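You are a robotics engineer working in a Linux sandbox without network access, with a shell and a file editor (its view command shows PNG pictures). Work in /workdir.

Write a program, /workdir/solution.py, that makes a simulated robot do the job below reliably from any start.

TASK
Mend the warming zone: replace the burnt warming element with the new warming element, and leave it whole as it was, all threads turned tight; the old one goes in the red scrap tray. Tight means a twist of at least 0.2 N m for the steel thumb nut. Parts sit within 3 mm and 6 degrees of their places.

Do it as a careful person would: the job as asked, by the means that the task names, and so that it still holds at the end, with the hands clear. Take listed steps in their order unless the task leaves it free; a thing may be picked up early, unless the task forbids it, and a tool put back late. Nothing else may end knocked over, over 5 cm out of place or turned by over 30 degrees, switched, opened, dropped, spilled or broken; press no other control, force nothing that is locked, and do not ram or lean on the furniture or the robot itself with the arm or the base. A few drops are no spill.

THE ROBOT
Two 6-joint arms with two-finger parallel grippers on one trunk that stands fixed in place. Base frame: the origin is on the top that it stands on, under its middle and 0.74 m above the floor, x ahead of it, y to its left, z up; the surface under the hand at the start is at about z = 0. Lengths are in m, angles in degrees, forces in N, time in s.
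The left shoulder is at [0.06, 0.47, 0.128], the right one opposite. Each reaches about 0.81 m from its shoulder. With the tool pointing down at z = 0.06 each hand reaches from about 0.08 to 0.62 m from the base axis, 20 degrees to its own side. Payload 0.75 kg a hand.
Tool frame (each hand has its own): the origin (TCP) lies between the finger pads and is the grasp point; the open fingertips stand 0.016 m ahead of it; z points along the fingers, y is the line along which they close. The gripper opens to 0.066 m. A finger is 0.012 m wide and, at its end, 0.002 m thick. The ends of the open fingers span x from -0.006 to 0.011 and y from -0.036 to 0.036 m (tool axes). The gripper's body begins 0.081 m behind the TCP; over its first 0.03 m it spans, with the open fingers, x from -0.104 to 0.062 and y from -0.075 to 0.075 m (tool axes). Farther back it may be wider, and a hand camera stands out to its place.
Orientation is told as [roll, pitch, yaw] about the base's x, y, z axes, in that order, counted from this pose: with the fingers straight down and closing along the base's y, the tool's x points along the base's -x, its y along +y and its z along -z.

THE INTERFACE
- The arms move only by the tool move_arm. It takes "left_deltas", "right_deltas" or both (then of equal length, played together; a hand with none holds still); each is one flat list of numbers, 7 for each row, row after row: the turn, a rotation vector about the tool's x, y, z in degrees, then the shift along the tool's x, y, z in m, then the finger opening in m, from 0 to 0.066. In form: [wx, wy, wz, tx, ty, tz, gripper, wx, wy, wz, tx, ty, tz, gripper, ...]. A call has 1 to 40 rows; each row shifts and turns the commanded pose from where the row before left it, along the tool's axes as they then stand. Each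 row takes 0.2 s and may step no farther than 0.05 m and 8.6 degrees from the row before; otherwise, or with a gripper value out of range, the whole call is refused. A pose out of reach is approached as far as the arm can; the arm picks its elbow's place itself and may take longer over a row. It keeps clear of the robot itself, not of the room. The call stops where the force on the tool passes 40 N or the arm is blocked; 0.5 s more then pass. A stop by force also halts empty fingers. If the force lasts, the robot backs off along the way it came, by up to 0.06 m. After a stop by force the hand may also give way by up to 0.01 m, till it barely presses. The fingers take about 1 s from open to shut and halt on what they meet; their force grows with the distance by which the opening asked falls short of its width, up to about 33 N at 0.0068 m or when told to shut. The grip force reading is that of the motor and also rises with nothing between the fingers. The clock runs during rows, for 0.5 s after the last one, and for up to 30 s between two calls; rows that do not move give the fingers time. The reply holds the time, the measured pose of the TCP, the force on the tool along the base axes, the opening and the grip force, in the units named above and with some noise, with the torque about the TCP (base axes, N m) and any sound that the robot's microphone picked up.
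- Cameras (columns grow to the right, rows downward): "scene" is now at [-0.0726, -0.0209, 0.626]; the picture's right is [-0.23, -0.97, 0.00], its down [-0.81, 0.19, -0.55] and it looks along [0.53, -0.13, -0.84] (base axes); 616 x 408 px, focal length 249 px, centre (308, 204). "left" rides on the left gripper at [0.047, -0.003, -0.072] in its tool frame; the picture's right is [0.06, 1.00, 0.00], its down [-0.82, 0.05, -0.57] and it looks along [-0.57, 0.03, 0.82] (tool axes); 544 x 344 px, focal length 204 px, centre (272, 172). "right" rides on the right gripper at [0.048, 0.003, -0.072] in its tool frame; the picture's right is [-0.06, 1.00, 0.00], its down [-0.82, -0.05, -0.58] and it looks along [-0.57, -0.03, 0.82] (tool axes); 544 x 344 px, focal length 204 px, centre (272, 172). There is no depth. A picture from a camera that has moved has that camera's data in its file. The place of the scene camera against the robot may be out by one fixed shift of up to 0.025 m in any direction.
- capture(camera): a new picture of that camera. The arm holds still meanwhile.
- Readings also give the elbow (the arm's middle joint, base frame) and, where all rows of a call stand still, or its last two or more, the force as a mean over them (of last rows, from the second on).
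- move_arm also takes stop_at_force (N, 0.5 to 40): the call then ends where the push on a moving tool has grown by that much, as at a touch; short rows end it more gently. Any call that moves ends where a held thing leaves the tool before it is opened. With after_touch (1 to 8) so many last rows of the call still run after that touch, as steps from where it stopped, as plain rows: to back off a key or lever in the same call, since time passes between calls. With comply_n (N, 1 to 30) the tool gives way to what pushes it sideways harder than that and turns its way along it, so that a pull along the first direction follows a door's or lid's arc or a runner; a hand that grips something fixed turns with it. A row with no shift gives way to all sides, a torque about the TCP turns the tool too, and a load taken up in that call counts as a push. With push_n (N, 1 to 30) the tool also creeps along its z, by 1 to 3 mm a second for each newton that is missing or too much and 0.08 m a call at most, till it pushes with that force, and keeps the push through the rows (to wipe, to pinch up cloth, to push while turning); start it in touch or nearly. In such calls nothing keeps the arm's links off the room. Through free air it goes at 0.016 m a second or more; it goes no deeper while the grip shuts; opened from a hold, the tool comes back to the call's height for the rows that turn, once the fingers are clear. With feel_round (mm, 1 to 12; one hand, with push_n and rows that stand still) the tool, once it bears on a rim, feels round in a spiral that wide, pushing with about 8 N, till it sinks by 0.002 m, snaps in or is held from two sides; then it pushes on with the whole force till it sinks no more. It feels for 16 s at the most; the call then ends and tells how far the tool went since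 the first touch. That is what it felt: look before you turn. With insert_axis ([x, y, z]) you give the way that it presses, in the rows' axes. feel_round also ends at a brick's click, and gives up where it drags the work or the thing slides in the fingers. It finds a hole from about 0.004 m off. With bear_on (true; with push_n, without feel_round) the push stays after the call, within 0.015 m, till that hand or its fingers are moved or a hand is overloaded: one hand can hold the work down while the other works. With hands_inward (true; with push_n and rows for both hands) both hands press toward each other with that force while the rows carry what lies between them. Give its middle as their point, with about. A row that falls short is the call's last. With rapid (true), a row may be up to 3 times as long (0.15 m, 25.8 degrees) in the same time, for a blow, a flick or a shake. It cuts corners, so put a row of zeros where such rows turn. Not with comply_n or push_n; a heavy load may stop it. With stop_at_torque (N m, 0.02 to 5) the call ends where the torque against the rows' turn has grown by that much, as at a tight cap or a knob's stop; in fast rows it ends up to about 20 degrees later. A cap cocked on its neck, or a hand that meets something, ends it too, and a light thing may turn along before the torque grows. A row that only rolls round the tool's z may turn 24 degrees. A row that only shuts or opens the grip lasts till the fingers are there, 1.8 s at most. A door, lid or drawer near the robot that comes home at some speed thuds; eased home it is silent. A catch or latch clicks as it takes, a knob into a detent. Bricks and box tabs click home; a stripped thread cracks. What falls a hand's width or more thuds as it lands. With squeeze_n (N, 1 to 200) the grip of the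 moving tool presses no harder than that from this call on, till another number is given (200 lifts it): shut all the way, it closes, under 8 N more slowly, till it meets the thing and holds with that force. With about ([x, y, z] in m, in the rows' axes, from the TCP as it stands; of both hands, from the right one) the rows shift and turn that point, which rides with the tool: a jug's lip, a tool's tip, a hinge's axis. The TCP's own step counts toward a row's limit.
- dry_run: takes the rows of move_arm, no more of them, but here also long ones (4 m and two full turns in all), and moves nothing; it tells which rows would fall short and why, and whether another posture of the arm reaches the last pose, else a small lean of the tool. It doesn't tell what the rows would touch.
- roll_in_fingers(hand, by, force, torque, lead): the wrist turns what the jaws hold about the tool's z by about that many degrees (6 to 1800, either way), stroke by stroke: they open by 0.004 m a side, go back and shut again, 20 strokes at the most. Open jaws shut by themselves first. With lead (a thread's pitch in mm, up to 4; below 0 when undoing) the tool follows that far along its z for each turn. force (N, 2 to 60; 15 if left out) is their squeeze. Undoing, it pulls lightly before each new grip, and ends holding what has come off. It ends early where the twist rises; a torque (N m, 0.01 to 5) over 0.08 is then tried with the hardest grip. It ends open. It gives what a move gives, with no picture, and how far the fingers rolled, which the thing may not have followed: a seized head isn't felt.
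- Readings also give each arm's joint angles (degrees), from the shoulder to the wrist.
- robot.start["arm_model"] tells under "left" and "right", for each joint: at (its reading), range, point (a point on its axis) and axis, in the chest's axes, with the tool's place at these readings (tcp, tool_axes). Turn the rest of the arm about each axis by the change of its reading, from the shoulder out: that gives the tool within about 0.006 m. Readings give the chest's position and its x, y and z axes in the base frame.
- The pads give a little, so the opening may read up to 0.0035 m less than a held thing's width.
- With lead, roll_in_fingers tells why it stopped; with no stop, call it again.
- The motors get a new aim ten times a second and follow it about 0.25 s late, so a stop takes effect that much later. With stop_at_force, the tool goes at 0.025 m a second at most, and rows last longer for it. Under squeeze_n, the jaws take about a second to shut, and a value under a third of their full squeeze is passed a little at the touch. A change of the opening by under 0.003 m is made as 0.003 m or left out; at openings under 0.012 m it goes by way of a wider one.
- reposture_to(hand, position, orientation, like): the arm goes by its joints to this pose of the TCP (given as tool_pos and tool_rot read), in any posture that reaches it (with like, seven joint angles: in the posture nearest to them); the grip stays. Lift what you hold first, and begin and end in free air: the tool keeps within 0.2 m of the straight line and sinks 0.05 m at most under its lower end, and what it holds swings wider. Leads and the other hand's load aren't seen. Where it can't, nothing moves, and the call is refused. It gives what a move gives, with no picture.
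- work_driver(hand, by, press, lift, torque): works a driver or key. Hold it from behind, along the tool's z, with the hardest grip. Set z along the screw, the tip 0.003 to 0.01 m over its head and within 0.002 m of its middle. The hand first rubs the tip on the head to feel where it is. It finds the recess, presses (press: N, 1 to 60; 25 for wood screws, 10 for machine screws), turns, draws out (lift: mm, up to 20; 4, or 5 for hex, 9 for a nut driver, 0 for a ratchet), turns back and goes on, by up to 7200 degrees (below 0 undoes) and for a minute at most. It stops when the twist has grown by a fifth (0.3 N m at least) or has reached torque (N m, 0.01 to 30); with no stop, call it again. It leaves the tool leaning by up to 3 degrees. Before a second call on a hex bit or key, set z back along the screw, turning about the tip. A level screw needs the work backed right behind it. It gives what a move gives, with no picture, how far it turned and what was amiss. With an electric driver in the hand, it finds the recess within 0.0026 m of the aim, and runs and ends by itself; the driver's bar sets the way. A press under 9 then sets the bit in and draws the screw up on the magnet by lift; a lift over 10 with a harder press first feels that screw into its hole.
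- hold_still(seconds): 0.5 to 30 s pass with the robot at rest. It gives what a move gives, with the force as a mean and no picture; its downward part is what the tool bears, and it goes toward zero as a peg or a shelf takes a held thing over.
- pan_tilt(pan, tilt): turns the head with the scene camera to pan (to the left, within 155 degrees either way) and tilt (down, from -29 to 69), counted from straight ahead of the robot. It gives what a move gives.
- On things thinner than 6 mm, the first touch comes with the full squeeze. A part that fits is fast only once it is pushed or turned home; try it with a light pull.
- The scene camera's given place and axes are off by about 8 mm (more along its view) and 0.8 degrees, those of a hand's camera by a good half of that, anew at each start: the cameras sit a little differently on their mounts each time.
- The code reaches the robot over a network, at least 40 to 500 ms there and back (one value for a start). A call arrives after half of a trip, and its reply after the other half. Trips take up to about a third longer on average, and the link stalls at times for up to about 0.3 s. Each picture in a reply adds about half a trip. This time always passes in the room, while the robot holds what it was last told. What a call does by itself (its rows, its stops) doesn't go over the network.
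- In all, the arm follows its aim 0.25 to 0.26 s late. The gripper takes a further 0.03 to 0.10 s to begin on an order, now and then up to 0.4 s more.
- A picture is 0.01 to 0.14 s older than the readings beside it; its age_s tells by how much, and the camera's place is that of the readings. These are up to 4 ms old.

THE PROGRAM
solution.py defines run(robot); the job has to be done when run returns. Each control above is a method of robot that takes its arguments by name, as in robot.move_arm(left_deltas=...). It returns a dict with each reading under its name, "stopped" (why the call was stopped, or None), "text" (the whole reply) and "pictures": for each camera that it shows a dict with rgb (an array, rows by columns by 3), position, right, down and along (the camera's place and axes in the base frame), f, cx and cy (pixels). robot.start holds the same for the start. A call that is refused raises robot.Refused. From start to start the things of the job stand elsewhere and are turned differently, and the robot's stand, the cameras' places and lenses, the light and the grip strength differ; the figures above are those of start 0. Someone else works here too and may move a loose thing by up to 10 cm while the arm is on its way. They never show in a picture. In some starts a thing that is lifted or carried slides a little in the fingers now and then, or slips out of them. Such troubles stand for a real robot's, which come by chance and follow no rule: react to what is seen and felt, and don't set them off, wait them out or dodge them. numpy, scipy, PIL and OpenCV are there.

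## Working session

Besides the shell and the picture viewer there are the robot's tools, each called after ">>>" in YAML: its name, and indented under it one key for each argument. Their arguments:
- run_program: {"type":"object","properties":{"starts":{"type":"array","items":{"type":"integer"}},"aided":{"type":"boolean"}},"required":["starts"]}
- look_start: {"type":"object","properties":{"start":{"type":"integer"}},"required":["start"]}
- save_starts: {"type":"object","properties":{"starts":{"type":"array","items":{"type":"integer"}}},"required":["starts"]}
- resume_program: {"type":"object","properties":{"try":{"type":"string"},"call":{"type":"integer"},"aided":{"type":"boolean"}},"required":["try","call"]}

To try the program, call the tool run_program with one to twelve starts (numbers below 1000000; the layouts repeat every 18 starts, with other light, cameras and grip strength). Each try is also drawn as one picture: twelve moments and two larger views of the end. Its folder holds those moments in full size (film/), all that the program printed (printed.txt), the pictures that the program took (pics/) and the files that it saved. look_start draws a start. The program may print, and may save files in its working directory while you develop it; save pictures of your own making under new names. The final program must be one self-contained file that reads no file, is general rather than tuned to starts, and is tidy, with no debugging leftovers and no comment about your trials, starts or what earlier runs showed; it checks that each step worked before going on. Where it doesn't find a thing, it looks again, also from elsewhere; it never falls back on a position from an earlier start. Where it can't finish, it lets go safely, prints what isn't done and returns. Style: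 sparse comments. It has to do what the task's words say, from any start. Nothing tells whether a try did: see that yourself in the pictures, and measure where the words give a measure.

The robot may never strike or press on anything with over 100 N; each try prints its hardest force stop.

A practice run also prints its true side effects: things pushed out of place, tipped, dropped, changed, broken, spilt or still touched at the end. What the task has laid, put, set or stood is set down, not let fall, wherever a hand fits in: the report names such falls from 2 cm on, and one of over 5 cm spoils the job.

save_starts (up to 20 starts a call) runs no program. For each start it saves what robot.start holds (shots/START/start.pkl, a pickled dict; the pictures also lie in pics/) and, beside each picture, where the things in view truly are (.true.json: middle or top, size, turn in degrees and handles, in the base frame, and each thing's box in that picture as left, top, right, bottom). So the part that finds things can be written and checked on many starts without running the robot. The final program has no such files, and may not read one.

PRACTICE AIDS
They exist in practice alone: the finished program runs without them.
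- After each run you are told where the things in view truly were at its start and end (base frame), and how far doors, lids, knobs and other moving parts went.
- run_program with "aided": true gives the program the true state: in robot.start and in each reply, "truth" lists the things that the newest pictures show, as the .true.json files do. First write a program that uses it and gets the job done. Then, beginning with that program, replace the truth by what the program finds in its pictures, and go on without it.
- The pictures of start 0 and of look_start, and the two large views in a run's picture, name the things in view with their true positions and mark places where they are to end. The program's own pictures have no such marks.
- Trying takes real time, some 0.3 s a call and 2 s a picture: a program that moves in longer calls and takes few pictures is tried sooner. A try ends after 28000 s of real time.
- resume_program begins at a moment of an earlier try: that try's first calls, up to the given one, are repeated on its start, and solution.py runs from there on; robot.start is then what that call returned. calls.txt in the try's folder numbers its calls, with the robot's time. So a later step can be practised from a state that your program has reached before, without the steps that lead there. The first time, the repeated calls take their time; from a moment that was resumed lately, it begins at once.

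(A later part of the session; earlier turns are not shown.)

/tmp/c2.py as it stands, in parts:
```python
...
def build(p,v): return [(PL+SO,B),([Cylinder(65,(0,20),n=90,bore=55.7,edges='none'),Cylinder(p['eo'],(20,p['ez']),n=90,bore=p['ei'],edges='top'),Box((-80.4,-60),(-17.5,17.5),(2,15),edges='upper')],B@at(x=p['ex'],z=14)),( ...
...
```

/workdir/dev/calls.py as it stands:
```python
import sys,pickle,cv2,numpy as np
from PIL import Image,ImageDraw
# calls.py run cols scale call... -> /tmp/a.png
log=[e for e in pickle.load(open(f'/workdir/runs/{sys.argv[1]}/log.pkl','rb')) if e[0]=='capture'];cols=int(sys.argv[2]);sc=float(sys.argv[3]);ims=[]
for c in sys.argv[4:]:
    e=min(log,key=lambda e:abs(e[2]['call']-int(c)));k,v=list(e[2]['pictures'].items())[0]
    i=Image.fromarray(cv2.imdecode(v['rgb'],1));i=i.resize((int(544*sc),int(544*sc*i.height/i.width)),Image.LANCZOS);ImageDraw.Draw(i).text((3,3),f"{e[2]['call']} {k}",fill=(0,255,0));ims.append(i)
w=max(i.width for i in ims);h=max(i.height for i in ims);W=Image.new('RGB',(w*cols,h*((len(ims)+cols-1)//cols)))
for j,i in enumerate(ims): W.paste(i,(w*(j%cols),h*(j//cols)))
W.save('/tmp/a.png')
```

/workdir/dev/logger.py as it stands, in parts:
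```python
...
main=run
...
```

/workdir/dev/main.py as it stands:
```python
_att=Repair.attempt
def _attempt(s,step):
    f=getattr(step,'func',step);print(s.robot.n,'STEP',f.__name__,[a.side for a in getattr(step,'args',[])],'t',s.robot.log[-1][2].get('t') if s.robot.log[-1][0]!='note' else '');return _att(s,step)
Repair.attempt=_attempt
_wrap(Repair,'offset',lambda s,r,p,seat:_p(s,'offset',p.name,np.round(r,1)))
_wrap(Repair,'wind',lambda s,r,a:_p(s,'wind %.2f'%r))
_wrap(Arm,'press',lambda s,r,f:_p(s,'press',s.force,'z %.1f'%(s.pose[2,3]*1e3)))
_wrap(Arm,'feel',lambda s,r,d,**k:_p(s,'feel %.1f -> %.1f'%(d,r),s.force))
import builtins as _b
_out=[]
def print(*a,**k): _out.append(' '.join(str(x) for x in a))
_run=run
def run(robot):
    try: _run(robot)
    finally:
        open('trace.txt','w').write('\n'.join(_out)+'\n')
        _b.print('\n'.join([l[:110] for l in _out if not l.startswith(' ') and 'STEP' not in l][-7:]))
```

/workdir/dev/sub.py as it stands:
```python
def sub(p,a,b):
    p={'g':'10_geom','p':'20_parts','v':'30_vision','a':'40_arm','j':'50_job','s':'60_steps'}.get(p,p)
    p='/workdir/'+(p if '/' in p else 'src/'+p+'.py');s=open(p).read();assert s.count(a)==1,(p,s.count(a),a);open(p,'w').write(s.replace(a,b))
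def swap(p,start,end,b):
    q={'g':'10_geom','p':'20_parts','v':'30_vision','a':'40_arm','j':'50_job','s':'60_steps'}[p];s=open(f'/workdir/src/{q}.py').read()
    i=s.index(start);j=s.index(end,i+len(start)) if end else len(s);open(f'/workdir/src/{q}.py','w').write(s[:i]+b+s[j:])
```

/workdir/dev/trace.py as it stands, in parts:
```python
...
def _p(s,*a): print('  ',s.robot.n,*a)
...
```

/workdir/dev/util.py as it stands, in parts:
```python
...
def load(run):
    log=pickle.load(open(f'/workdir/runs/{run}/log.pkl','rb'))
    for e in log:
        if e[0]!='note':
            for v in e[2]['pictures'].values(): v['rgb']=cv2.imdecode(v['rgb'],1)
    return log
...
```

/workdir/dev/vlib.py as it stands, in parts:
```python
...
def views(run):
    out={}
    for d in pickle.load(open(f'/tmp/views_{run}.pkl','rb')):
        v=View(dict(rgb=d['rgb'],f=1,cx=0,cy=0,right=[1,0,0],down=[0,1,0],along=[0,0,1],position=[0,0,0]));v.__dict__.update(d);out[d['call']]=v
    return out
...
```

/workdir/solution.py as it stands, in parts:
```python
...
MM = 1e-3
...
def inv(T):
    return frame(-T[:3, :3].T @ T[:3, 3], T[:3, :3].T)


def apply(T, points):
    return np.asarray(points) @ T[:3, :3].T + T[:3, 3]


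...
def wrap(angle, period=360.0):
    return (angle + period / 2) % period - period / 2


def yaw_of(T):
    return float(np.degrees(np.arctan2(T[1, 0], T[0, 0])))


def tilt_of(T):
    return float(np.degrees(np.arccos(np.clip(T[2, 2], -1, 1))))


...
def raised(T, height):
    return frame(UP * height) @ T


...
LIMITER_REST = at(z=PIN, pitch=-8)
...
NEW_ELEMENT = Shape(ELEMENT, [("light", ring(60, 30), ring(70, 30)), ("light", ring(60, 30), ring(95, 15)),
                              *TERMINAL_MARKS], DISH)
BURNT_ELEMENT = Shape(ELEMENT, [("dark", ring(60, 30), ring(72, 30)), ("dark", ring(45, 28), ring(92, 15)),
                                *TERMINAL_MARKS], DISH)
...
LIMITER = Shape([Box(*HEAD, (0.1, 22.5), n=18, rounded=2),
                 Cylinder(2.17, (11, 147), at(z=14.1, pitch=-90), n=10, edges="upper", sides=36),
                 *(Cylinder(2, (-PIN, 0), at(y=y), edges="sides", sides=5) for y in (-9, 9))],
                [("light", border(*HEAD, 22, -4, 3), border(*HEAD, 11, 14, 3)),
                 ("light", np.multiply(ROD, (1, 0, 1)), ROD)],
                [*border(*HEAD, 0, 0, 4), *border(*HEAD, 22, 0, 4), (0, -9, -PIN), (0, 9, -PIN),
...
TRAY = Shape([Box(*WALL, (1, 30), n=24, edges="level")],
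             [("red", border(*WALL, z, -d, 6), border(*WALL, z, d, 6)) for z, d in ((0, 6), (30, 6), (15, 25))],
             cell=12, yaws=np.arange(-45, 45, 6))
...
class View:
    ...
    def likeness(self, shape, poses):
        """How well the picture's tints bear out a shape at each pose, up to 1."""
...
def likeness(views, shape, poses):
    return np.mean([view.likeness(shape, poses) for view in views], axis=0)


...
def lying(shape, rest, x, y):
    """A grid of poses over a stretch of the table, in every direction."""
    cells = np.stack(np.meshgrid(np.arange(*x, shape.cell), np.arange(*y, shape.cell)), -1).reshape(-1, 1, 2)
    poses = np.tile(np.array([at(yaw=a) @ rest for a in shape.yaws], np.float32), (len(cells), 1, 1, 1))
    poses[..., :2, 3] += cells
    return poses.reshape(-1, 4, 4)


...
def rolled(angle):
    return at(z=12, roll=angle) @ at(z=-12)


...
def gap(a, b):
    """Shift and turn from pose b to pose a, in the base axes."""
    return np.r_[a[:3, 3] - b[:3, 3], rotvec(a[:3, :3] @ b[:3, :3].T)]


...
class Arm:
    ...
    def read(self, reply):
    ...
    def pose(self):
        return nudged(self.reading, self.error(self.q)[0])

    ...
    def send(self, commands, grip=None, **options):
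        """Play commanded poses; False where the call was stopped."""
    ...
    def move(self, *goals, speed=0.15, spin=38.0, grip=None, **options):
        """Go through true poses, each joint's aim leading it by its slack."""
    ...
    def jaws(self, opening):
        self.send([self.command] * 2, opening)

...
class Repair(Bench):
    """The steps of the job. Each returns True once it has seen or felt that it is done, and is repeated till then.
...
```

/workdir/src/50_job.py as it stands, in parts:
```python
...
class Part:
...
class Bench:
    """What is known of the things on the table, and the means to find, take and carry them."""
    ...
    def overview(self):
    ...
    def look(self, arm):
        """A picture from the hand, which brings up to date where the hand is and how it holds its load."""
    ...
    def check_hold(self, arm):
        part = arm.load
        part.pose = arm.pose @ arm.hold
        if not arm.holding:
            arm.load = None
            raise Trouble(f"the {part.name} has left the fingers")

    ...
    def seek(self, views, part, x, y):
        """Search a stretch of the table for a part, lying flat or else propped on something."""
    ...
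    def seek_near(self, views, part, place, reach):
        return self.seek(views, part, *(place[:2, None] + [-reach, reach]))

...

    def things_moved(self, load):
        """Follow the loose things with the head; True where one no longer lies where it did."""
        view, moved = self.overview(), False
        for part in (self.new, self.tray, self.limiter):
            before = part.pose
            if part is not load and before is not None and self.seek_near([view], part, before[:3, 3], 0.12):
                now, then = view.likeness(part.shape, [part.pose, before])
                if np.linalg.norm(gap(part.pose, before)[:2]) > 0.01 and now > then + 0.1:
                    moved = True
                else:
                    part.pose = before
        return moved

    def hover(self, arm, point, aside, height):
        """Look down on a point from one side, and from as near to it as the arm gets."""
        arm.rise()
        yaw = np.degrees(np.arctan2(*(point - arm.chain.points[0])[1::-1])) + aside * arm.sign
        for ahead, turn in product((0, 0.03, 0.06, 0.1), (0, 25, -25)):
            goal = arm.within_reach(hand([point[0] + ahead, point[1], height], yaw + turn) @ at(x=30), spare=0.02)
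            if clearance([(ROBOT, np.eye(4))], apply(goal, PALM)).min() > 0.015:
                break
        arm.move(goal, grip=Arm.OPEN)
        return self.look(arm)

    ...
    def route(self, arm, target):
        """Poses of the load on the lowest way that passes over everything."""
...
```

```bash
cd /workdir && cat > /tmp/e.py <<'EOF'
exec(open('/workdir/dev/sub.py').read())
swap('j','    def things_moved(','    def hover(','''    def things_moved(self, load):
        """Follow the loose things with the head; True where one no longer lies where it did."""
        view, moved = self.overview(), False
        for part in (self.new, self.tray, self.limiter):
            if part is load:
                continue
            before, stretch = part.pose, part.pose[:2, 3:] + [-0.12, 0.12]
            bar = view.likeness(part.shape, [before])[0] + 0.1
            if view.likeness(part.shape, lying(part.shape, part.rest, *stretch)).max() > bar:
                self.seek([view], part, *stretch)
            if np.linalg.norm(gap(part.pose, before)[:2]) > 0.01 and view.likeness(part.shape, [part.pose])[0] > bar:
                moved = True
            else:
                part.pose = before
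        return moved

''')
EOF
python3 /tmp/e.py
cat > dev/drops.py <<'EOF'
# practice only: opens the fingers at random points of a carry, to exercise the recovery
_DROPS={'unplug_limiter':1,'scrap_burnt':1,'fit_new':1,'plug_limiter':2};_cur={}
_att2=Repair.attempt
def _attempt2(s,step):
    n=getattr(step,'func',step).__name__
    if n in('clamp','tighten','inspect'): return True
    _cur.setdefault('rng',np.random.default_rng(int(s.robot.start['pictures']['scene']['rgb'].sum())));_cur['left']=_DROPS.get(n,0)
    return _att2(s,step)
Repair.attempt=_attempt2
_carry=Bench.carry
def _carry2(s,arm,where):
    rng=_cur['rng']
    if not _cur['left'] or arm.load is s.limiter and abs(arm.hold[1,1])<.7: return _carry(s,arm,where)
    _cur['left']-=1
    poses=s.route(arm,where());i=1 if rng.random()<.25 else rng.integers(1,len(poses)+1)
    arm.move(poses[0]@inv(arm.hold),speed=.05);s.look(arm)
    if i>1: arm.move(*(T@inv(arm.hold) for T in poses[1:i]),speed=.11)
    r=0
    if arm.load is s.limiter and rng.random()<.5:
        r=rng.choice([-1,1])*rng.uniform(15,32)
        with suppress(Trouble): arm.move(raised(poses[i-1],.004)@rolled(r)@inv(arm.hold))
    _p(s,'DROP',arm.load.name,i,'of',len(poses),'roll %.0f'%r)
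    arm.jaws(arm.width+.012);arm.send([raised(arm.command,.02)]*2);arm.jaws(0.0);s.check_hold(arm)
    return _carry(s,arm,where)
Bench.carry=_carry2
EOF
cat > dev/build.sh <<'EOF'
#!/bin/bash
# [X=dev/drops.py] build.sh [run call] : dev build with logger + trace
cd /workdir; cat src/[1-6]*.py dev/logger.py dev/trace.py $X dev/main.py > solution.py
[ -n "$1" ] && echo "_RESUME=('$1',$2)" >> solution.py
python3 -c "import solution"; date
EOF
X=dev/drops.py dev/build.sh
# offline smoke test of the new finder on the two failing pictures
cd /tmp; export OMP_NUM_THREADS=1 OPENBLAS_NUM_THREADS=1; (python3 /workdir/dev/rerun.py 017_start7 >/dev/null & python3 /workdir/dev/rerun.py 017_start8 > /dev/null; wait)
cat > /tmp/t.py <<'EOF'
exec(open('/workdir/dev/vlib.py').read())
exec(open('/workdir/src/50_job.py').read())
def bench():
    b=Bench.__new__(Bench);b.burnt,b.new,b.limiter,b.tray=Part('burnt',BURNT_ELEMENT),Part('new',NEW_ELEMENT),Part('limiter',LIMITER,LIMITER_REST),Part('tray',TRAY);b.parts=[];return b
for run,name,cs in (('017_start7','limiter',[[198],[198,202]]),('017_start8','new',[[254],[254,258],[320],[320,324]])):
    V=views(run)
    for c in cs:
        b=bench();p=getattr(b,name);t=[t for t in V[c[-1]].truth if name in t['name']][0];t0=time.time()
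        r=b.seek_near([V[k] for k in c],p,np.array(t['centre'])+[.06*(name=='limiter'),0,0],.15 if len(c)==1 else .04)
        print(c,r,(apply(p.pose,np.array((-68,0,7) if name=='limiter' else (-8,0,15))*MM)-t['centre'])*1e3,round(wrap(yaw_of(p.pose)-t['yaw']-90)),round(tilt_of(p.pose)),t['tilt'],round(time.time()-t0,1))
EOF
python3 /tmp/t.py
```

```text
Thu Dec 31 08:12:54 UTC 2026
[198] True [ 10.23   7.96 -28.75] -2 7 4 0.7
[198, 202] True [ 2.   -0.24 -1.41] 0 5 4 2.0
[254] True [-0.34 -7.67  1.44] 1 0 0 0.4
[254, 258] True [-0.66 -7.52  1.09] 1 0 0 0.8
[320] True [  4.18 -22.09   0.82] -118 0 0 0.4
[320, 324] True [ 0.28 -9.15  0.69] 0 0 0 1.4
```

>>> run_program:
  starts: [12,13,14,15,16,17]
  aided: true

```text
start 12: the program ran to its end; ended at 1425 s after 763 calls; force stops 0; side effects: none; picture: runs/018_start12/film.png
truly, at the start (base frame, m): new warming element middle [0.189, 0.311, 0.015], turned -150.0 degrees; hold-down clamp middle [0.283, 0.096, 0.049], turned -90.0 degrees; hold-down clamp middle [0.283, -0.066, 0.049], turned 90.0 degrees; heat limiter middle [0.299, 0.015, 0.041], turned -90.0 degrees; steel thumb nut middle [0.283, 0.11, 0.062], turned -90.0 degrees; steel thumb nut middle [0.283, -0.08, 0.062], turned -90.0 degrees; burnt warming element middle [0.275, 0.015, 0.029], turned -90.0 degrees; red scrap tray top [0.252, -0.333, 0.004], turned -66.0 degrees; warming zone leaflet middle [0.519, 0.134, 0.133], turned -86.0 degrees; red scrap tray middle [0.252, -0.333, 0.015], turned -66.0 degrees
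truly, at the end (base frame, m): new warming element middle [0.189, 0.311, 0.015], turned -150.0 degrees; hold-down clamp middle [0.296, 0.111, 0.053], turned 0.0 degrees; hold-down clamp middle [0.296, -0.081, 0.053], turned 0.0 degrees; heat limiter middle [0.336, 0.275, 0.006], turned -179.0 degrees; steel thumb nut middle [0.283, 0.11, 0.067], turned 123.0 degrees; steel thumb nut middle [0.283, -0.08, 0.067], turned 130.0 degrees; burnt warming element middle [0.169, -0.08, 0.026], turned -98.0 degrees; red scrap tray top [0.252, -0.333, 0.004], turned -66.0 degrees; red scrap tray middle [0.252, -0.333, 0.015], turned -66.0 degrees; white burner switch middle [0.332, -0.56, 0.026], turned -84.0 degrees; warming zone leaflet middle [0.519, 0.134, 0.133], turned -86.0 degrees; white burner switch middle [0.237, -0.561, 0.026], turned -97.0 degrees; red pilot light middle [0.413, -0.613, 0.018], turned 90.0 degrees; brown burner switch middle [0.332, -0.645, 0.026], turned -93.0 degrees; lamp holder middle [0.413, -0.635, 0.01], turned -90.0 degrees; brown burner switch middle [0.237, -0.645, 0.026], turned -86.0 degrees
Trouble: the new element isn't to be found.
Trouble: the new element isn't to be found.
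Trouble: the new element isn't to be found.
Trouble: the new element isn't to be found.
Trouble: the new element isn't to be found.
Trouble: the new element isn't to be found.
Not done: fitting the new element; plugging in the limiter; putting back the left clamp; tightening the left n

start 13: the program ran to its end; ended at 854 s after 648 calls; force stops 0; side effects: none; picture: runs/018_start13/film.png
truly, at the start (base frame, m): new warming element middle [0.15, 0.268, 0.015], turned 21.0 degrees; hold-down clamp middle [0.283, 0.096, 0.049], turned -90.0 degrees; hold-down clamp middle [0.283, -0.066, 0.049], turned 90.0 degrees; heat limiter middle [0.299, 0.015, 0.041], turned -90.0 degrees; steel thumb nut middle [0.283, 0.11, 0.062], turned -90.0 degrees; steel thumb nut middle [0.283, -0.08, 0.062], turned -90.0 degrees; burnt warming element middle [0.275, 0.015, 0.029], turned -90.0 degrees; red scrap tray top [0.353, -0.31, 0.004], turned -82.0 degrees; red scrap tray middle [0.353, -0.31, 0.015], turned -82.0 degrees; warming zone leaflet middle [0.595, 0.045, 0.133], turned -80.0 degrees
truly, at the end (base frame, m): new warming element middle [0.274, 0.015, 0.029], turned -91.0 degrees; hold-down clamp middle [0.296, 0.111, 0.053], turned 0.0 degrees; hold-down clamp middle [0.296, -0.081, 0.053], turned -1.0 degrees; heat limiter middle [0.298, 0.017, 0.058], turned 90.0 degrees; steel thumb nut middle [0.283, 0.11, 0.067], turned 122.0 degrees; steel thumb nut middle [0.283, -0.08, 0.067], turned 136.0 degrees; burnt warming element middle [0.347, -0.31, 0.019], turned -127.0 degrees; red scrap tray top [0.353, -0.31, 0.004], turned -82.0 degrees; red scrap tray middle [0.353, -0.31, 0.015], turned -82.0 degrees; white burner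 switch middle [0.332, -0.56, 0.026], turned -84.0 degrees; white burner switch middle [0.237, -0.561, 0.026], turned -97.0 degrees; red pilot light middle [0.413, -0.613, 0.018], turned 90.0 degrees; lamp holder middle [0.413, -0.635, 0.01], turned -90.0 degrees; brown burner switch middle [0.332, -0.645, 0.026], turned -93.0 degrees; brown burner switch middle [0.237, -0.645, 0.026], turned -86.0 degrees; warming zone leaflet middle [0.595, 0.045, 0.133], turned -80.0 degrees
Trouble: the limiter has left the fingers.
Trouble: the burnt element has left the fingers.
Trouble: the limiter has left the fingers.
Trouble: the limiter has left the fingers.
Trouble: there is no room to put the limiter down.
Trouble: there is no room to put the limiter down.
The warming zone is mended.

start 14: the program ran to its end; ended at 893 s after 552 calls; force stops 0; side effects: none; picture: runs/018_start14/film.png
truly, at the start (base frame, m): new warming element middle [0.343, 0.346, 0.015], turned -18.0 degrees; hold-down clamp middle [0.333, 0.147, 0.049], turned -90.0 degrees; hold-down clamp middle [0.333, -0.016, 0.049], turned 90.0 degrees; heat limiter middle [0.349, 0.065, 0.041], turned -90.0 degrees; steel thumb nut middle [0.333, 0.16, 0.062], turned -90.0 degrees; steel thumb nut middle [0.333, -0.03, 0.062], turned -90.0 degrees; burnt warming element middle [0.325, 0.065, 0.029], turned -90.0 degrees; red scrap tray top [0.197, -0.243, 0.004], turned -117.0 degrees; warming zone leaflet middle [0.585, -0.039, 0.133], turned -81.0 degrees; red scrap tray middle [0.197, -0.243, 0.015], turned -117.0 degrees
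truly, at the end (base frame, m): new warming element middle [0.326, 0.065, 0.029], turned -90.0 degrees; hold-down clamp middle [0.347, 0.159, 0.053], turned 0.0 degrees; hold-down clamp middle [0.346, -0.03, 0.053], turned 0.0 degrees; heat limiter middle [0.349, 0.065, 0.041], turned -90.0 degrees; steel thumb nut middle [0.333, 0.16, 0.067], turned 127.0 degrees; steel thumb nut middle [0.333, -0.03, 0.067], turned 119.0 degrees; burnt warming element middle [0.199, -0.236, 0.019], turned -72.0 degrees; red scrap tray top [0.197, -0.243, 0.004], turned -117.0 degrees; white burner switch middle [0.383, -0.509, 0.026], turned -84.0 degrees; red scrap tray middle [0.197, -0.243, 0.015], turned -117.0 degrees; white burner switch middle [0.288, -0.51, 0.026], turned -97.0 degrees; red pilot light middle [0.463, -0.563, 0.018], turned 90.0 degrees; brown burner switch middle [0.383, -0.595, 0.026], turned -93.0 degrees; brown burner switch middle [0.288, -0.595, 0.026], turned -86.0 degrees; lamp holder middle [0.463, -0.585, 0.01], turned -90.0 degrees; orange pilot light middle [0.463, -0.607, 0.018], turned 90.0 degrees
Trouble: the limiter has left the fingers.
Trouble: the burnt element has left the fingers.
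Trouble: the new element has left the fingers.
Trouble: the limiter has left the fingers.
Trouble: the limiter has left the fingers.
The warming zone is mended.

start 15: the program ran to its end; ended at 1541 s after 723 calls; force stops 0; side effects: none; picture: runs/018_start15/film.png
truly, at the start (base frame, m): new warming element middle [0.353, 0.307, 0.015], turned -99.0 degrees; hold-down clamp middle [0.283, 0.096, 0.049], turned -90.0 degrees; hold-down clamp middle [0.283, -0.066, 0.049], turned 90.0 degrees; heat limiter middle [0.299, 0.015, 0.041], turned -90.0 degrees; steel thumb nut middle [0.283, 0.11, 0.062], turned -90.0 degrees; steel thumb nut middle [0.283, -0.08, 0.062], turned -90.0 degrees; burnt warming element middle [0.275, 0.015, 0.029], turned -90.0 degrees; red scrap tray top [0.219, -0.268, 0.004], turned -108.0 degrees; warming zone leaflet middle [0.532, -0.078, 0.133], turned -87.0 degrees; red scrap tray middle [0.219, -0.268, 0.015], turned -108.0 degrees
truly, at the end (base frame, m): new warming element middle [0.275, 0.014, 0.029], turned -90.0 degrees; hold-down clamp middle [0.296, 0.11, 0.053], turned 0.0 degrees; hold-down clamp middle [0.297, -0.081, 0.053], turned 1.0 degrees; heat limiter middle [0.278, 0.095, 0.033], turned -6.0 degrees; steel thumb nut middle [0.283, 0.11, 0.067], turned 125.0 degrees; steel thumb nut middle [0.283, -0.08, 0.067], turned 126.0 degrees; burnt warming element middle [0.223, -0.272, 0.019], turned -63.0 degrees; red scrap tray top [0.219, -0.268, 0.004], turned -108.0 degrees; red scrap tray middle [0.219, -0.268, 0.015], turned -108.0 degrees; white burner switch middle [0.332, -0.56, 0.026], turned -84.0 degrees; white burner switch middle [0.237, -0.561, 0.026],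 turned -97.0 degrees; red pilot light middle [0.413, -0.613, 0.018], turned 90.0 degrees; warming zone leaflet middle [0.532, -0.078, 0.133], turned -87.0 degrees; brown burner switch middle [0.332, -0.645, 0.026], turned -93.0 degrees; lamp holder middle [0.413, -0.635, 0.01], turned -90.0 degrees; brown burner switch middle [0.237, -0.645, 0.026], turned -86.0 degrees
Trouble: the limiter isn't to be found.
Trouble: the limiter isn't where it was.
Trouble: the limiter is out of the left hand's reach.
Trouble: the limiter isn't where it was.
Trouble: the limiter isn't to be found.
Trouble: the limiter isn't to be found.
Not done: plugging in the limiter; putting back the left clamp; tightening the left nut; putting back the righ

start 16: the program ran to its end; ended at 940 s after 525 calls; force stops 0; side effects: none; picture: runs/018_start16/film.png
truly, at the start (base frame, m): new warming element middle [0.198, 0.276, 0.015], turned 109.0 degrees; hold-down clamp middle [0.333, 0.147, 0.049], turned -90.0 degrees; hold-down clamp middle [0.333, -0.016, 0.049], turned 90.0 degrees; heat limiter middle [0.349, 0.065, 0.041], turned -90.0 degrees; steel thumb nut middle [0.333, 0.16, 0.062], turned -90.0 degrees; steel thumb nut middle [0.333, -0.03, 0.062], turned -90.0 degrees; burnt warming element middle [0.325, 0.065, 0.029], turned -90.0 degrees; red scrap tray top [0.272, -0.233, 0.004], turned -91.0 degrees; red scrap tray middle [0.272, -0.233, 0.015], turned -91.0 degrees; warming zone leaflet middle [0.602, 0.101, 0.133], turned -74.0 degrees
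truly, at the end (base frame, m): new warming element middle [0.326, 0.065, 0.029], turned -90.0 degrees; hold-down clamp middle [0.347, 0.16, 0.053], turned 0.0 degrees; hold-down clamp middle [0.346, -0.031, 0.053], turned 0.0 degrees; heat limiter middle [0.349, 0.066, 0.042], turned -91.0 degrees; steel thumb nut middle [0.333, 0.16, 0.067], turned 128.0 degrees; steel thumb nut middle [0.333, -0.03, 0.067], turned 123.0 degrees; burnt warming element middle [0.271, -0.231, 0.019], turned -136.0 degrees; red scrap tray top [0.272, -0.233, 0.004], turned -91.0 degrees; red scrap tray middle [0.272, -0.233, 0.015], turned -91.0 degrees; white burner switch middle [0.383, -0.509, 0.026], turned -84.0 degrees; white burner switch middle [0.288, -0.51, 0.026], turned -97.0 degrees; red pilot light middle [0.463, -0.563, 0.018], turned 90.0 degrees; brown burner switch middle [0.383, -0.595, 0.026], turned -93.0 degrees; brown burner switch middle [0.288, -0.595, 0.026], turned -86.0 degrees; lamp holder middle [0.463, -0.585, 0.01], turned -90.0 degrees; orange pilot light middle [0.463, -0.607, 0.018], turned 90.0 degrees
Trouble: the limiter has left the fingers.
Trouble: the burnt element has left the fingers.
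Trouble: the new element has left the fingers.
Trouble: the fingers don't get round the new element.
Trouble: the limiter has left the fingers.
The warming zone is mended.

start 17: the program ran to its end; ended at 645 s after 465 calls; force stops 0; side effects: none; picture: runs/018_start17/film.png
truly, at the start (base frame, m): new warming element middle [0.23, 0.306, 0.015], turned -171.0 degrees; hold-down clamp middle [0.333, 0.147, 0.049], turned -90.0 degrees; hold-down clamp middle [0.333, -0.016, 0.049], turned 90.0 degrees; heat limiter middle [0.349, 0.065, 0.041], turned -90.0 degrees; steel thumb nut middle [0.333, 0.16, 0.062], turned -90.0 degrees; steel thumb nut middle [0.333, -0.03, 0.062], turned -90.0 degrees; burnt warming element middle [0.325, 0.065, 0.029], turned -90.0 degrees; red scrap tray top [0.353, -0.267, 0.004], turned -88.0 degrees; red scrap tray middle [0.353, -0.267, 0.015], turned -88.0 degrees; warming zone leaflet middle [0.581, 0.101, 0.133], turned -92.0 degrees
truly, at the end (base frame, m): new warming element middle [0.326, 0.065, 0.029], turned -90.0 degrees; hold-down clamp middle [0.346, 0.159, 0.053], turned -2.0 degrees; hold-down clamp middle [0.347, -0.031, 0.053], turned 0.0 degrees; heat limiter middle [0.35, 0.065, 0.058], turned 89.0 degrees; steel thumb nut middle [0.333, 0.16, 0.067], turned 123.0 degrees; steel thumb nut middle [0.333, -0.03, 0.067], turned 125.0 degrees; burnt warming element middle [0.358, -0.265, 0.019], turned -133.0 degrees; red scrap tray top [0.353, -0.267, 0.004], turned -88.0 degrees; red scrap tray middle [0.353, -0.267, 0.015], turned -88.0 degrees; white burner switch middle [0.288, -0.51, 0.026], turned -97.0 degrees; white burner switch middle [0.383, -0.509, 0.026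], turned -84.0 degrees; red pilot light middle [0.463, -0.563, 0.018], turned 90.0 degrees; brown burner switch middle [0.288, -0.595, 0.026], turned -86.0 degrees; brown burner switch middle [0.383, -0.595, 0.026], turned -93.0 degrees; lamp holder middle [0.463, -0.585, 0.01], turned -90.0 degrees; orange pilot light middle [0.463, -0.607, 0.018], turned 90.0 degrees
Trouble: the limiter has left the fingers.
Trouble: the burnt element has left the fingers.
Trouble: the new element has left the fingers.
Trouble: the limiter has left the fingers.
Trouble: the limiter has left the fingers.
The warming zone is mended.
```

```bash
cd /workdir
t(){ sed -n "/STEP $2/,\$p" runs/018_start$1/trace.txt | grep -v "press\|offset\|route" | cut -c1-125; }; t 17 plug_lim | head -50; echo; t 13 plug_lim | grep -v "hold\|feel" | head -50
```

```text
342 STEP plug_limiter [] t 
   344 seek 1 limiter 0.82+0.86 w0.81 err [ -2.9  -5.4 -25. ] yaw -179 tilt 9/180
   346 seek 2 limiter 0.82+0.87 w0.71 err [  1.   -1.3 -13.3] yaw -180 tilt 2/180
   346 grasp left lean 0/2 0.0367 room 0.005
   350 track limiter 0.87+0.69 w0.71 err [  0.1  -1.1 -10.7] yaw -180 tilt 1/180
   354 track limiter 0.82+0.57 w0.71 err [ -0.1  -1.  -10.2] yaw -179 tilt 1/180
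   358 track limiter 0.76+0.46 w0.56 err [ -0.2  -0.5 -10.2] yaw -179 tilt 1/180
   363 hold [-0.  0.  0.  0.  0.  0.] err [ 0.5 -0.7 -9. ] yaw -180 tilt 1/180
   365 hold [ 0.1  0.1 -0.1  0.1 -0.2 -0.2] err [-0.1 -0.1 -9.8] yaw -179 tilt 1/180
   366 DROP limiter 12 of 15 roll 0
Trouble: the limiter has left the fingers.
   374 seek 1 limiter 0.77+0.75 w0.58 err [ -0.8  -8.9 -34.3] yaw -179 tilt 13/175
   376 seek 2 limiter 0.81+0.69 w0.59 err [ -0.7  -0.7 -11.2] yaw -180 tilt 3/175
   376 grasp left lean 0/3 0.0367 room 0.003
   379 track limiter 0.89+0.43 w0.73 err [ -0.6   0.2 -11.6] yaw 179 tilt 3/175
   382 track limiter 0.87+0.26 w0.78 err [ -0.8  -0.1 -10.4] yaw 179 tilt 3/175
   384 track limiter 0.85+0.35 w0.74 err [-0.7  0.3 -9.8] yaw 179 tilt 4/175
   386 hold [ 0. -0.  0.  0.  0.  0.] err [ -0.6   0.5 -10.2] yaw 179 tilt 3/175
   388 hold [-1.  -0.4  2.6  0.1  1.5  0.5] err [-0.   0.6 -9.9] yaw 179 tilt 5/176
   390 DROP limiter 2 of 3 roll -17
Trouble: the limiter has left the fingers.
   398 seek 1 limiter 0.67+0.72 w0.62 err [ -1.5 -10.5 -45.1] yaw -178 tilt 11/177
   400 seek 2 limiter 0.75+0.70 w0.63 err [ 1.1  0.2 -9.5] yaw -180 tilt 4/177
   400 grasp left lean 0/4 0.0367 room 0.005
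   404 track limiter 0.86+0.53 w0.72 err [ 1.1  0.5 -9.7] yaw 180 tilt 3/177
   408 track limiter 0.85+0.40 w0.81 err [ 0.9  0.3 -9.4] yaw 180 tilt 4/177
   414 track limiter 0.82+0.28 w0.73 err [ 1.2  0.6 -9.3] yaw 179 tilt 4/177
   419 hold [0. 0. 0. 0. 0. 0.] err [ 1.5  0.3 -9.8] yaw 179 tilt 3/177
   422 hold [-0.1 -0.   0.1  0.1  0.1  0.1] err [ 1.6  0.3 -9.8] yaw 179 tilt 3/177
   425 hold [ 0.4  0.1 -0.6 -0.8 -0.  -0.3] err [ 0.4  0.6 -9.4] yaw 179 tilt 1/179
   431 hold [ 0.6  0.1 -0.1 -0.9 -0.9 -0.5] err [  1.1  -0.  -10.6] yaw -180 tilt 1/179
   435 hold [ 0.7  0.  -0.1 -1.1 -1.2 -0.4] err [  0.6   0.1 -11.6] yaw -180 tilt 1/179
   439 hold [ 0.8  0.  -0.2 -1.2 -1.5 -0.4] err [  0.8  -0.1 -11.7] yaw -180 tilt 2/180
   446 feel -13.8 -> -8.8 [ 1.2 -1.9  3.2]
   447 hold [ 0.8  0.  -0.2 -1.1 -1.5 -0.4] err [  0.4   0.1 -11.7] yaw 179 tilt 2/180
   456 hold [ 0.2 -0.1 -0.6 -1.6  1.5  0.7] err [ -1.   -0.1 -15.5] yaw 180 tilt 1/174
   462 seek 1 limiter 0.88+0.47 w0.79 err [-0.9 -0.4 -9.2] yaw -179 tilt 4/174
   464 seek 2 limiter 0.84+0.55 w0.66 err [ -0.8  -0.8 -12. ] yaw -179 tilt 5/174
464 STEP clamp ['left'] t 
464 STEP tighten ['left'] t 
464 STEP clamp ['right'] t 
464 STEP tighten ['right'] t 
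464 STEP inspect [] t 
The warming zone is mended.

433 STEP plug_limiter [] t 
   435 seek 1 limiter 0.88+0.81 w0.74 err [  0.1  -0.6 -11.6] yaw 180 tilt 1/180
   437 seek 2 limiter 0.87+0.86 w0.71 err [  0.3  -0.8 -13.6] yaw -180 tilt 3/180
   437 grasp left lean 0/3 0.0367 room 0.003
   441 track limiter 0.89+0.68 w0.68 err [ -0.3  -0.6 -10.1] yaw -180 tilt 2/180
   445 track limiter 0.89+0.58 w0.82 err [-0.5 -0.4 -9.3] yaw -180 tilt 1/180
   449 track limiter 0.80+0.49 w0.72 err [-0.6 -0.4 -9. ] yaw -180 tilt 1/180
   458 DROP limiter 19 of 20 roll -22
Trouble: the limiter has left the fingers.
   466 seek 1 limiter 0.82+0.61 w0.76 err [  0.8  -0.5 -10.7] yaw -179 tilt 5/177
   468 seek 2 limiter 0.80+0.69 w0.68 err [  1.    0.5 -11.1] yaw -179 tilt 7/177
   468 grasp left lean 0/7 0.0367 room 0.003
   472 track limiter 0.88+0.59 w0.74 err [  1.1   0.2 -11.1] yaw -180 tilt 4/177
   476 track limiter 0.91+0.50 w0.75 err [  1.1   0.3 -10.7] yaw 180 tilt 4/177
   482 track limiter 0.82+0.34 w0.71 err [  1.2   0.6 -11.2] yaw 180 tilt 5/177
   489 DROP limiter 1 of 3 roll 0
Trouble: the limiter has left the fingers.
   497 seek 1 limiter 0.73+0.70 w0.68 err [ -4. -19. -56.] yaw -178 tilt 20/177
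   499 seek 2 limiter 0.77+0.68 w0.57 err [  1.5  -0.6 -11.8] yaw 180 tilt 5/177
   499 grasp left lean 0/5 0.0367 room 0.005
   503 track limiter 0.88+0.52 w0.72 err [  1.3  -0.4 -11. ] yaw 180 tilt 4/177
   507 track limiter 0.87+0.40 w0.79 err [  1.2  -0.5 -10.3] yaw 179 tilt 4/177
   512 track limiter 0.84+0.30 w0.78 err [  1.3   0.5 -11.1] yaw 179 tilt 4/177
Trouble: there is no room to put the limiter down.
Trouble: there is no room to put the limiter down.
   536 seek 1 limiter 0.85+0.87 w0.62 err [ -0.3  -8.3 -34.3] yaw -179 tilt 14/180
   538 seek 2 limiter 0.77+0.81 w0.67 err [ 1.   0.1 -4.4] yaw 180 tilt 179/180
   538 grasp left lean 180/1 0.0207 room 0.002
   542 track limiter 0.87+0.90 w0.74 err [ 0.9  0.5 -3.5] yaw 179 tilt 179/180
   546 track limiter 0.88+0.67 w0.77 err [ 0.9  0.4 -2.4] yaw 179 tilt 179/180
   551 track limiter 0.95+0.29 w0.82 err [ 0.4  0.3 -1.6] yaw 180 tilt 179/180
   577 seek 1 limiter 0.79+0.90 w0.60 err [ -1.7  -7.7 -30.9] yaw -179 tilt 12/180
   579 seek 2 limiter 0.76+0.89 w0.60 err [  1.2  -0.3 -14.9] yaw -180 tilt 4/180
   579 grasp left lean 0/4 0.0367 room 0.003
   583 track limiter 0.79+0.69 w0.59 err [  0.6  -0.2 -11.7] yaw -179 tilt 3/180
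   587 track limiter 0.79+0.54 w0.67 err [ -0.   -0.5 -10.8] yaw -179 tilt 2/180
   594 track limiter 0.89+0.40 w0.66 err [ -0.4  -0.5 -10.4] yaw -179 tilt 1/180
   645 seek 1 limiter 0.86+0.50 w0.61 err [ -0.4  -1.2 -10.2] yaw -179 tilt 5/174
   647 seek 2 limiter 0.85+0.59 w0.60 err [ -0.4  -0.3 -10.1] yaw 180 tilt 6/174
647 STEP clamp ['left'] t 
647 STEP tighten ['left'] t 
647 STEP clamp ['right'] t 
647 STEP tighten ['right'] t 
647 STEP inspect [] t 
The warming zone is mended.
```

```bash
cd /workdir && grep -h "DROP lim\|seek 2 limiter" runs/018_start1{2,4,5,6}/trace.txt | cut -c1-100 | head -60; grep -h "DROP lim" runs/018_start1{3,7}/trace.txt;  python3 dev/calls.py 018_start13 3 1 435 437 441 445 551 579 
```

```text
   230 seek 2 limiter 0.92+0.80 w0.93 err [-0.7 -0.1  0.4] yaw 0 tilt 4/0
   253 DROP limiter 1 of 23 roll 20
   263 seek 2 limiter 0.91+0.79 w0.90 err [-0.3 -0.2  0.1] yaw 0 tilt 4/4
   300 seek 2 limiter 0.91+0.84 w0.89 err [-0.4  0.6 -0.2] yaw 0 tilt 9/8
   182 seek 2 limiter 0.90+0.81 w0.84 err [ 0.4 -0.2 -1.6] yaw -0 tilt 1/0
   209 DROP limiter 6 of 13 roll -22
   219 seek 2 limiter 0.84+0.82 w0.65 err [ 0.  -0.2  0.2] yaw -8 tilt 37/37
   260 seek 2 limiter 0.76+0.85 w0.62 err [ 1.4 -0.8 -1.5] yaw 1 tilt 8/8
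   439 seek 2 limiter 0.77+0.85 w0.59 err [ 1.9 -0.3  0.2] yaw -1 tilt 6/8
   458 DROP limiter 1 of 14 roll -31
   469 seek 2 limiter 0.78+0.83 w0.58 err [0.9 0.3 0.3] yaw -0 tilt 8/8
   485 DROP limiter 4 of 14 roll 0
   496 seek 2 limiter 0.78+0.85 w0.57 err [ 1.3 -0.6 -1.1] yaw -0 tilt 9/8
   551 seek 2 limiter 0.85+0.63 w0.64 err [ 0.1 -0.2 -1.2] yaw -0 tilt 1/0
   169 seek 2 limiter 0.92+0.78 w0.88 err [ 0.4 -0.2 -0.8] yaw -0 tilt 2/0
   195 DROP limiter 1 of 19 roll 0
   204 seek 2 limiter 0.84+0.71 w0.67 err [ -4.9  -0.5 -12.3] yaw -180 tilt 21/156
   248 seek 2 limiter 0.80+0.87 w0.57 err [ -0.1  -0.6 -12.5] yaw -179 tilt 3/180
   414 seek 2 limiter 0.79+0.87 w0.57 err [  0.4  -0.3 -12.3] yaw -179 tilt 3/180
   427 seek 2 limiter 0.70+0.88 w0.53 err [  0.7  -0.5 -14.2] yaw -180 tilt 4/180
   446 DROP limiter 1 of 13 roll 0
   457 seek 2 limiter 0.76+0.89 w0.57 err [  0.3   0.2 -14. ] yaw -179 tilt 4/180
   479 DROP limiter 10 of 13 roll -28
   511 seek 2 limiter NO 0.86 err [-28.9 -10.4 -33.7] yaw 86 tilt 18/90
   523 seek 2 limiter NO 0.85 err [ 21.6  -3.7 -63.8] yaw -95 tilt 29/90
   543 seek 2 limiter NO 0.89 err [ 155.2 -232.3   20.1] yaw 11 tilt 9/90
   553 seek 2 limiter 0.57+0.35 w0.44 err [-24.3 -34.7 -39.5] yaw 80 tilt 61/90
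   563 seek 2 limiter NO 0.94 err [ -7.9 -11.6 -34.6] yaw 88 tilt 9/90
   585 seek 2 limiter NO 0.77 err [-27.4 -12.  -39.3] yaw 85 tilt 20/90
   597 seek 2 limiter NO 0.88 err [ 23.8  -3.  -70.4] yaw -95 tilt 31/90
   603 seek 2 limiter 0.57+0.44 w0.58 err [ -45.7 -272.4  -12. ] yaw -98 tilt 5/90
   609 seek 2 limiter NO 1.15 err [ 142.5 -279.4    6.8] yaw -167 tilt 6/90
   627 seek 2 limiter 0.67+0.31 w0.53 err [-18.9 -11.  -19.1] yaw -85 tilt 26/90
   648 seek 2 limiter NO 0.92 err [ 157.5 -239.3   18.6] yaw 11 tilt 10/90
   658 seek 2 limiter NO 0.93 err [ 31.3 -21.3 -34.4] yaw -83 tilt 7/90
   684 seek 2 limiter NO 1.02 err [ 163.1 -294.6  -27.2] yaw -175 tilt 8/90
   702 seek 2 limiter NO 0.85 err [-14.9  -4.7  -6.8] yaw 84 tilt 14/90
   172 seek 2 limiter 0.92+0.84 w0.90 err [-0.  -0.  -0.9] yaw 0 tilt 2/0
   198 DROP limiter 1 of 23 roll 27
   208 seek 2 limiter 0.86+0.83 w0.85 err [-0.1 -0.1 -0.5] yaw 0 tilt 5/4
   249 seek 2 limiter 0.94+0.81 w0.90 err [0.3 0.5 0.3] yaw -0 tilt 8/8
   458 seek 2 limiter 0.92+0.81 w0.89 err [ 0.3  0.2 -1.1] yaw -0 tilt 8/8
   475 DROP limiter 13 of 13 roll 0
   485 seek 2 limiter 0.83+0.67 w0.60 err [ 0.   0.  -1.1] yaw -0 tilt 3/0
   524 seek 2 limiter 0.83+0.69 w0.64 err [-0.1 -0.2 -0.9] yaw 0 tilt 1/0
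   206 DROP limiter 9 of 23 roll 0
   458 DROP limiter 19 of 20 roll -22
   489 DROP limiter 1 of 3 roll 0
   212 DROP limiter 8 of 23 roll -24
   366 DROP limiter 12 of 15 roll 0
   390 DROP limiter 2 of 3 roll -17
```

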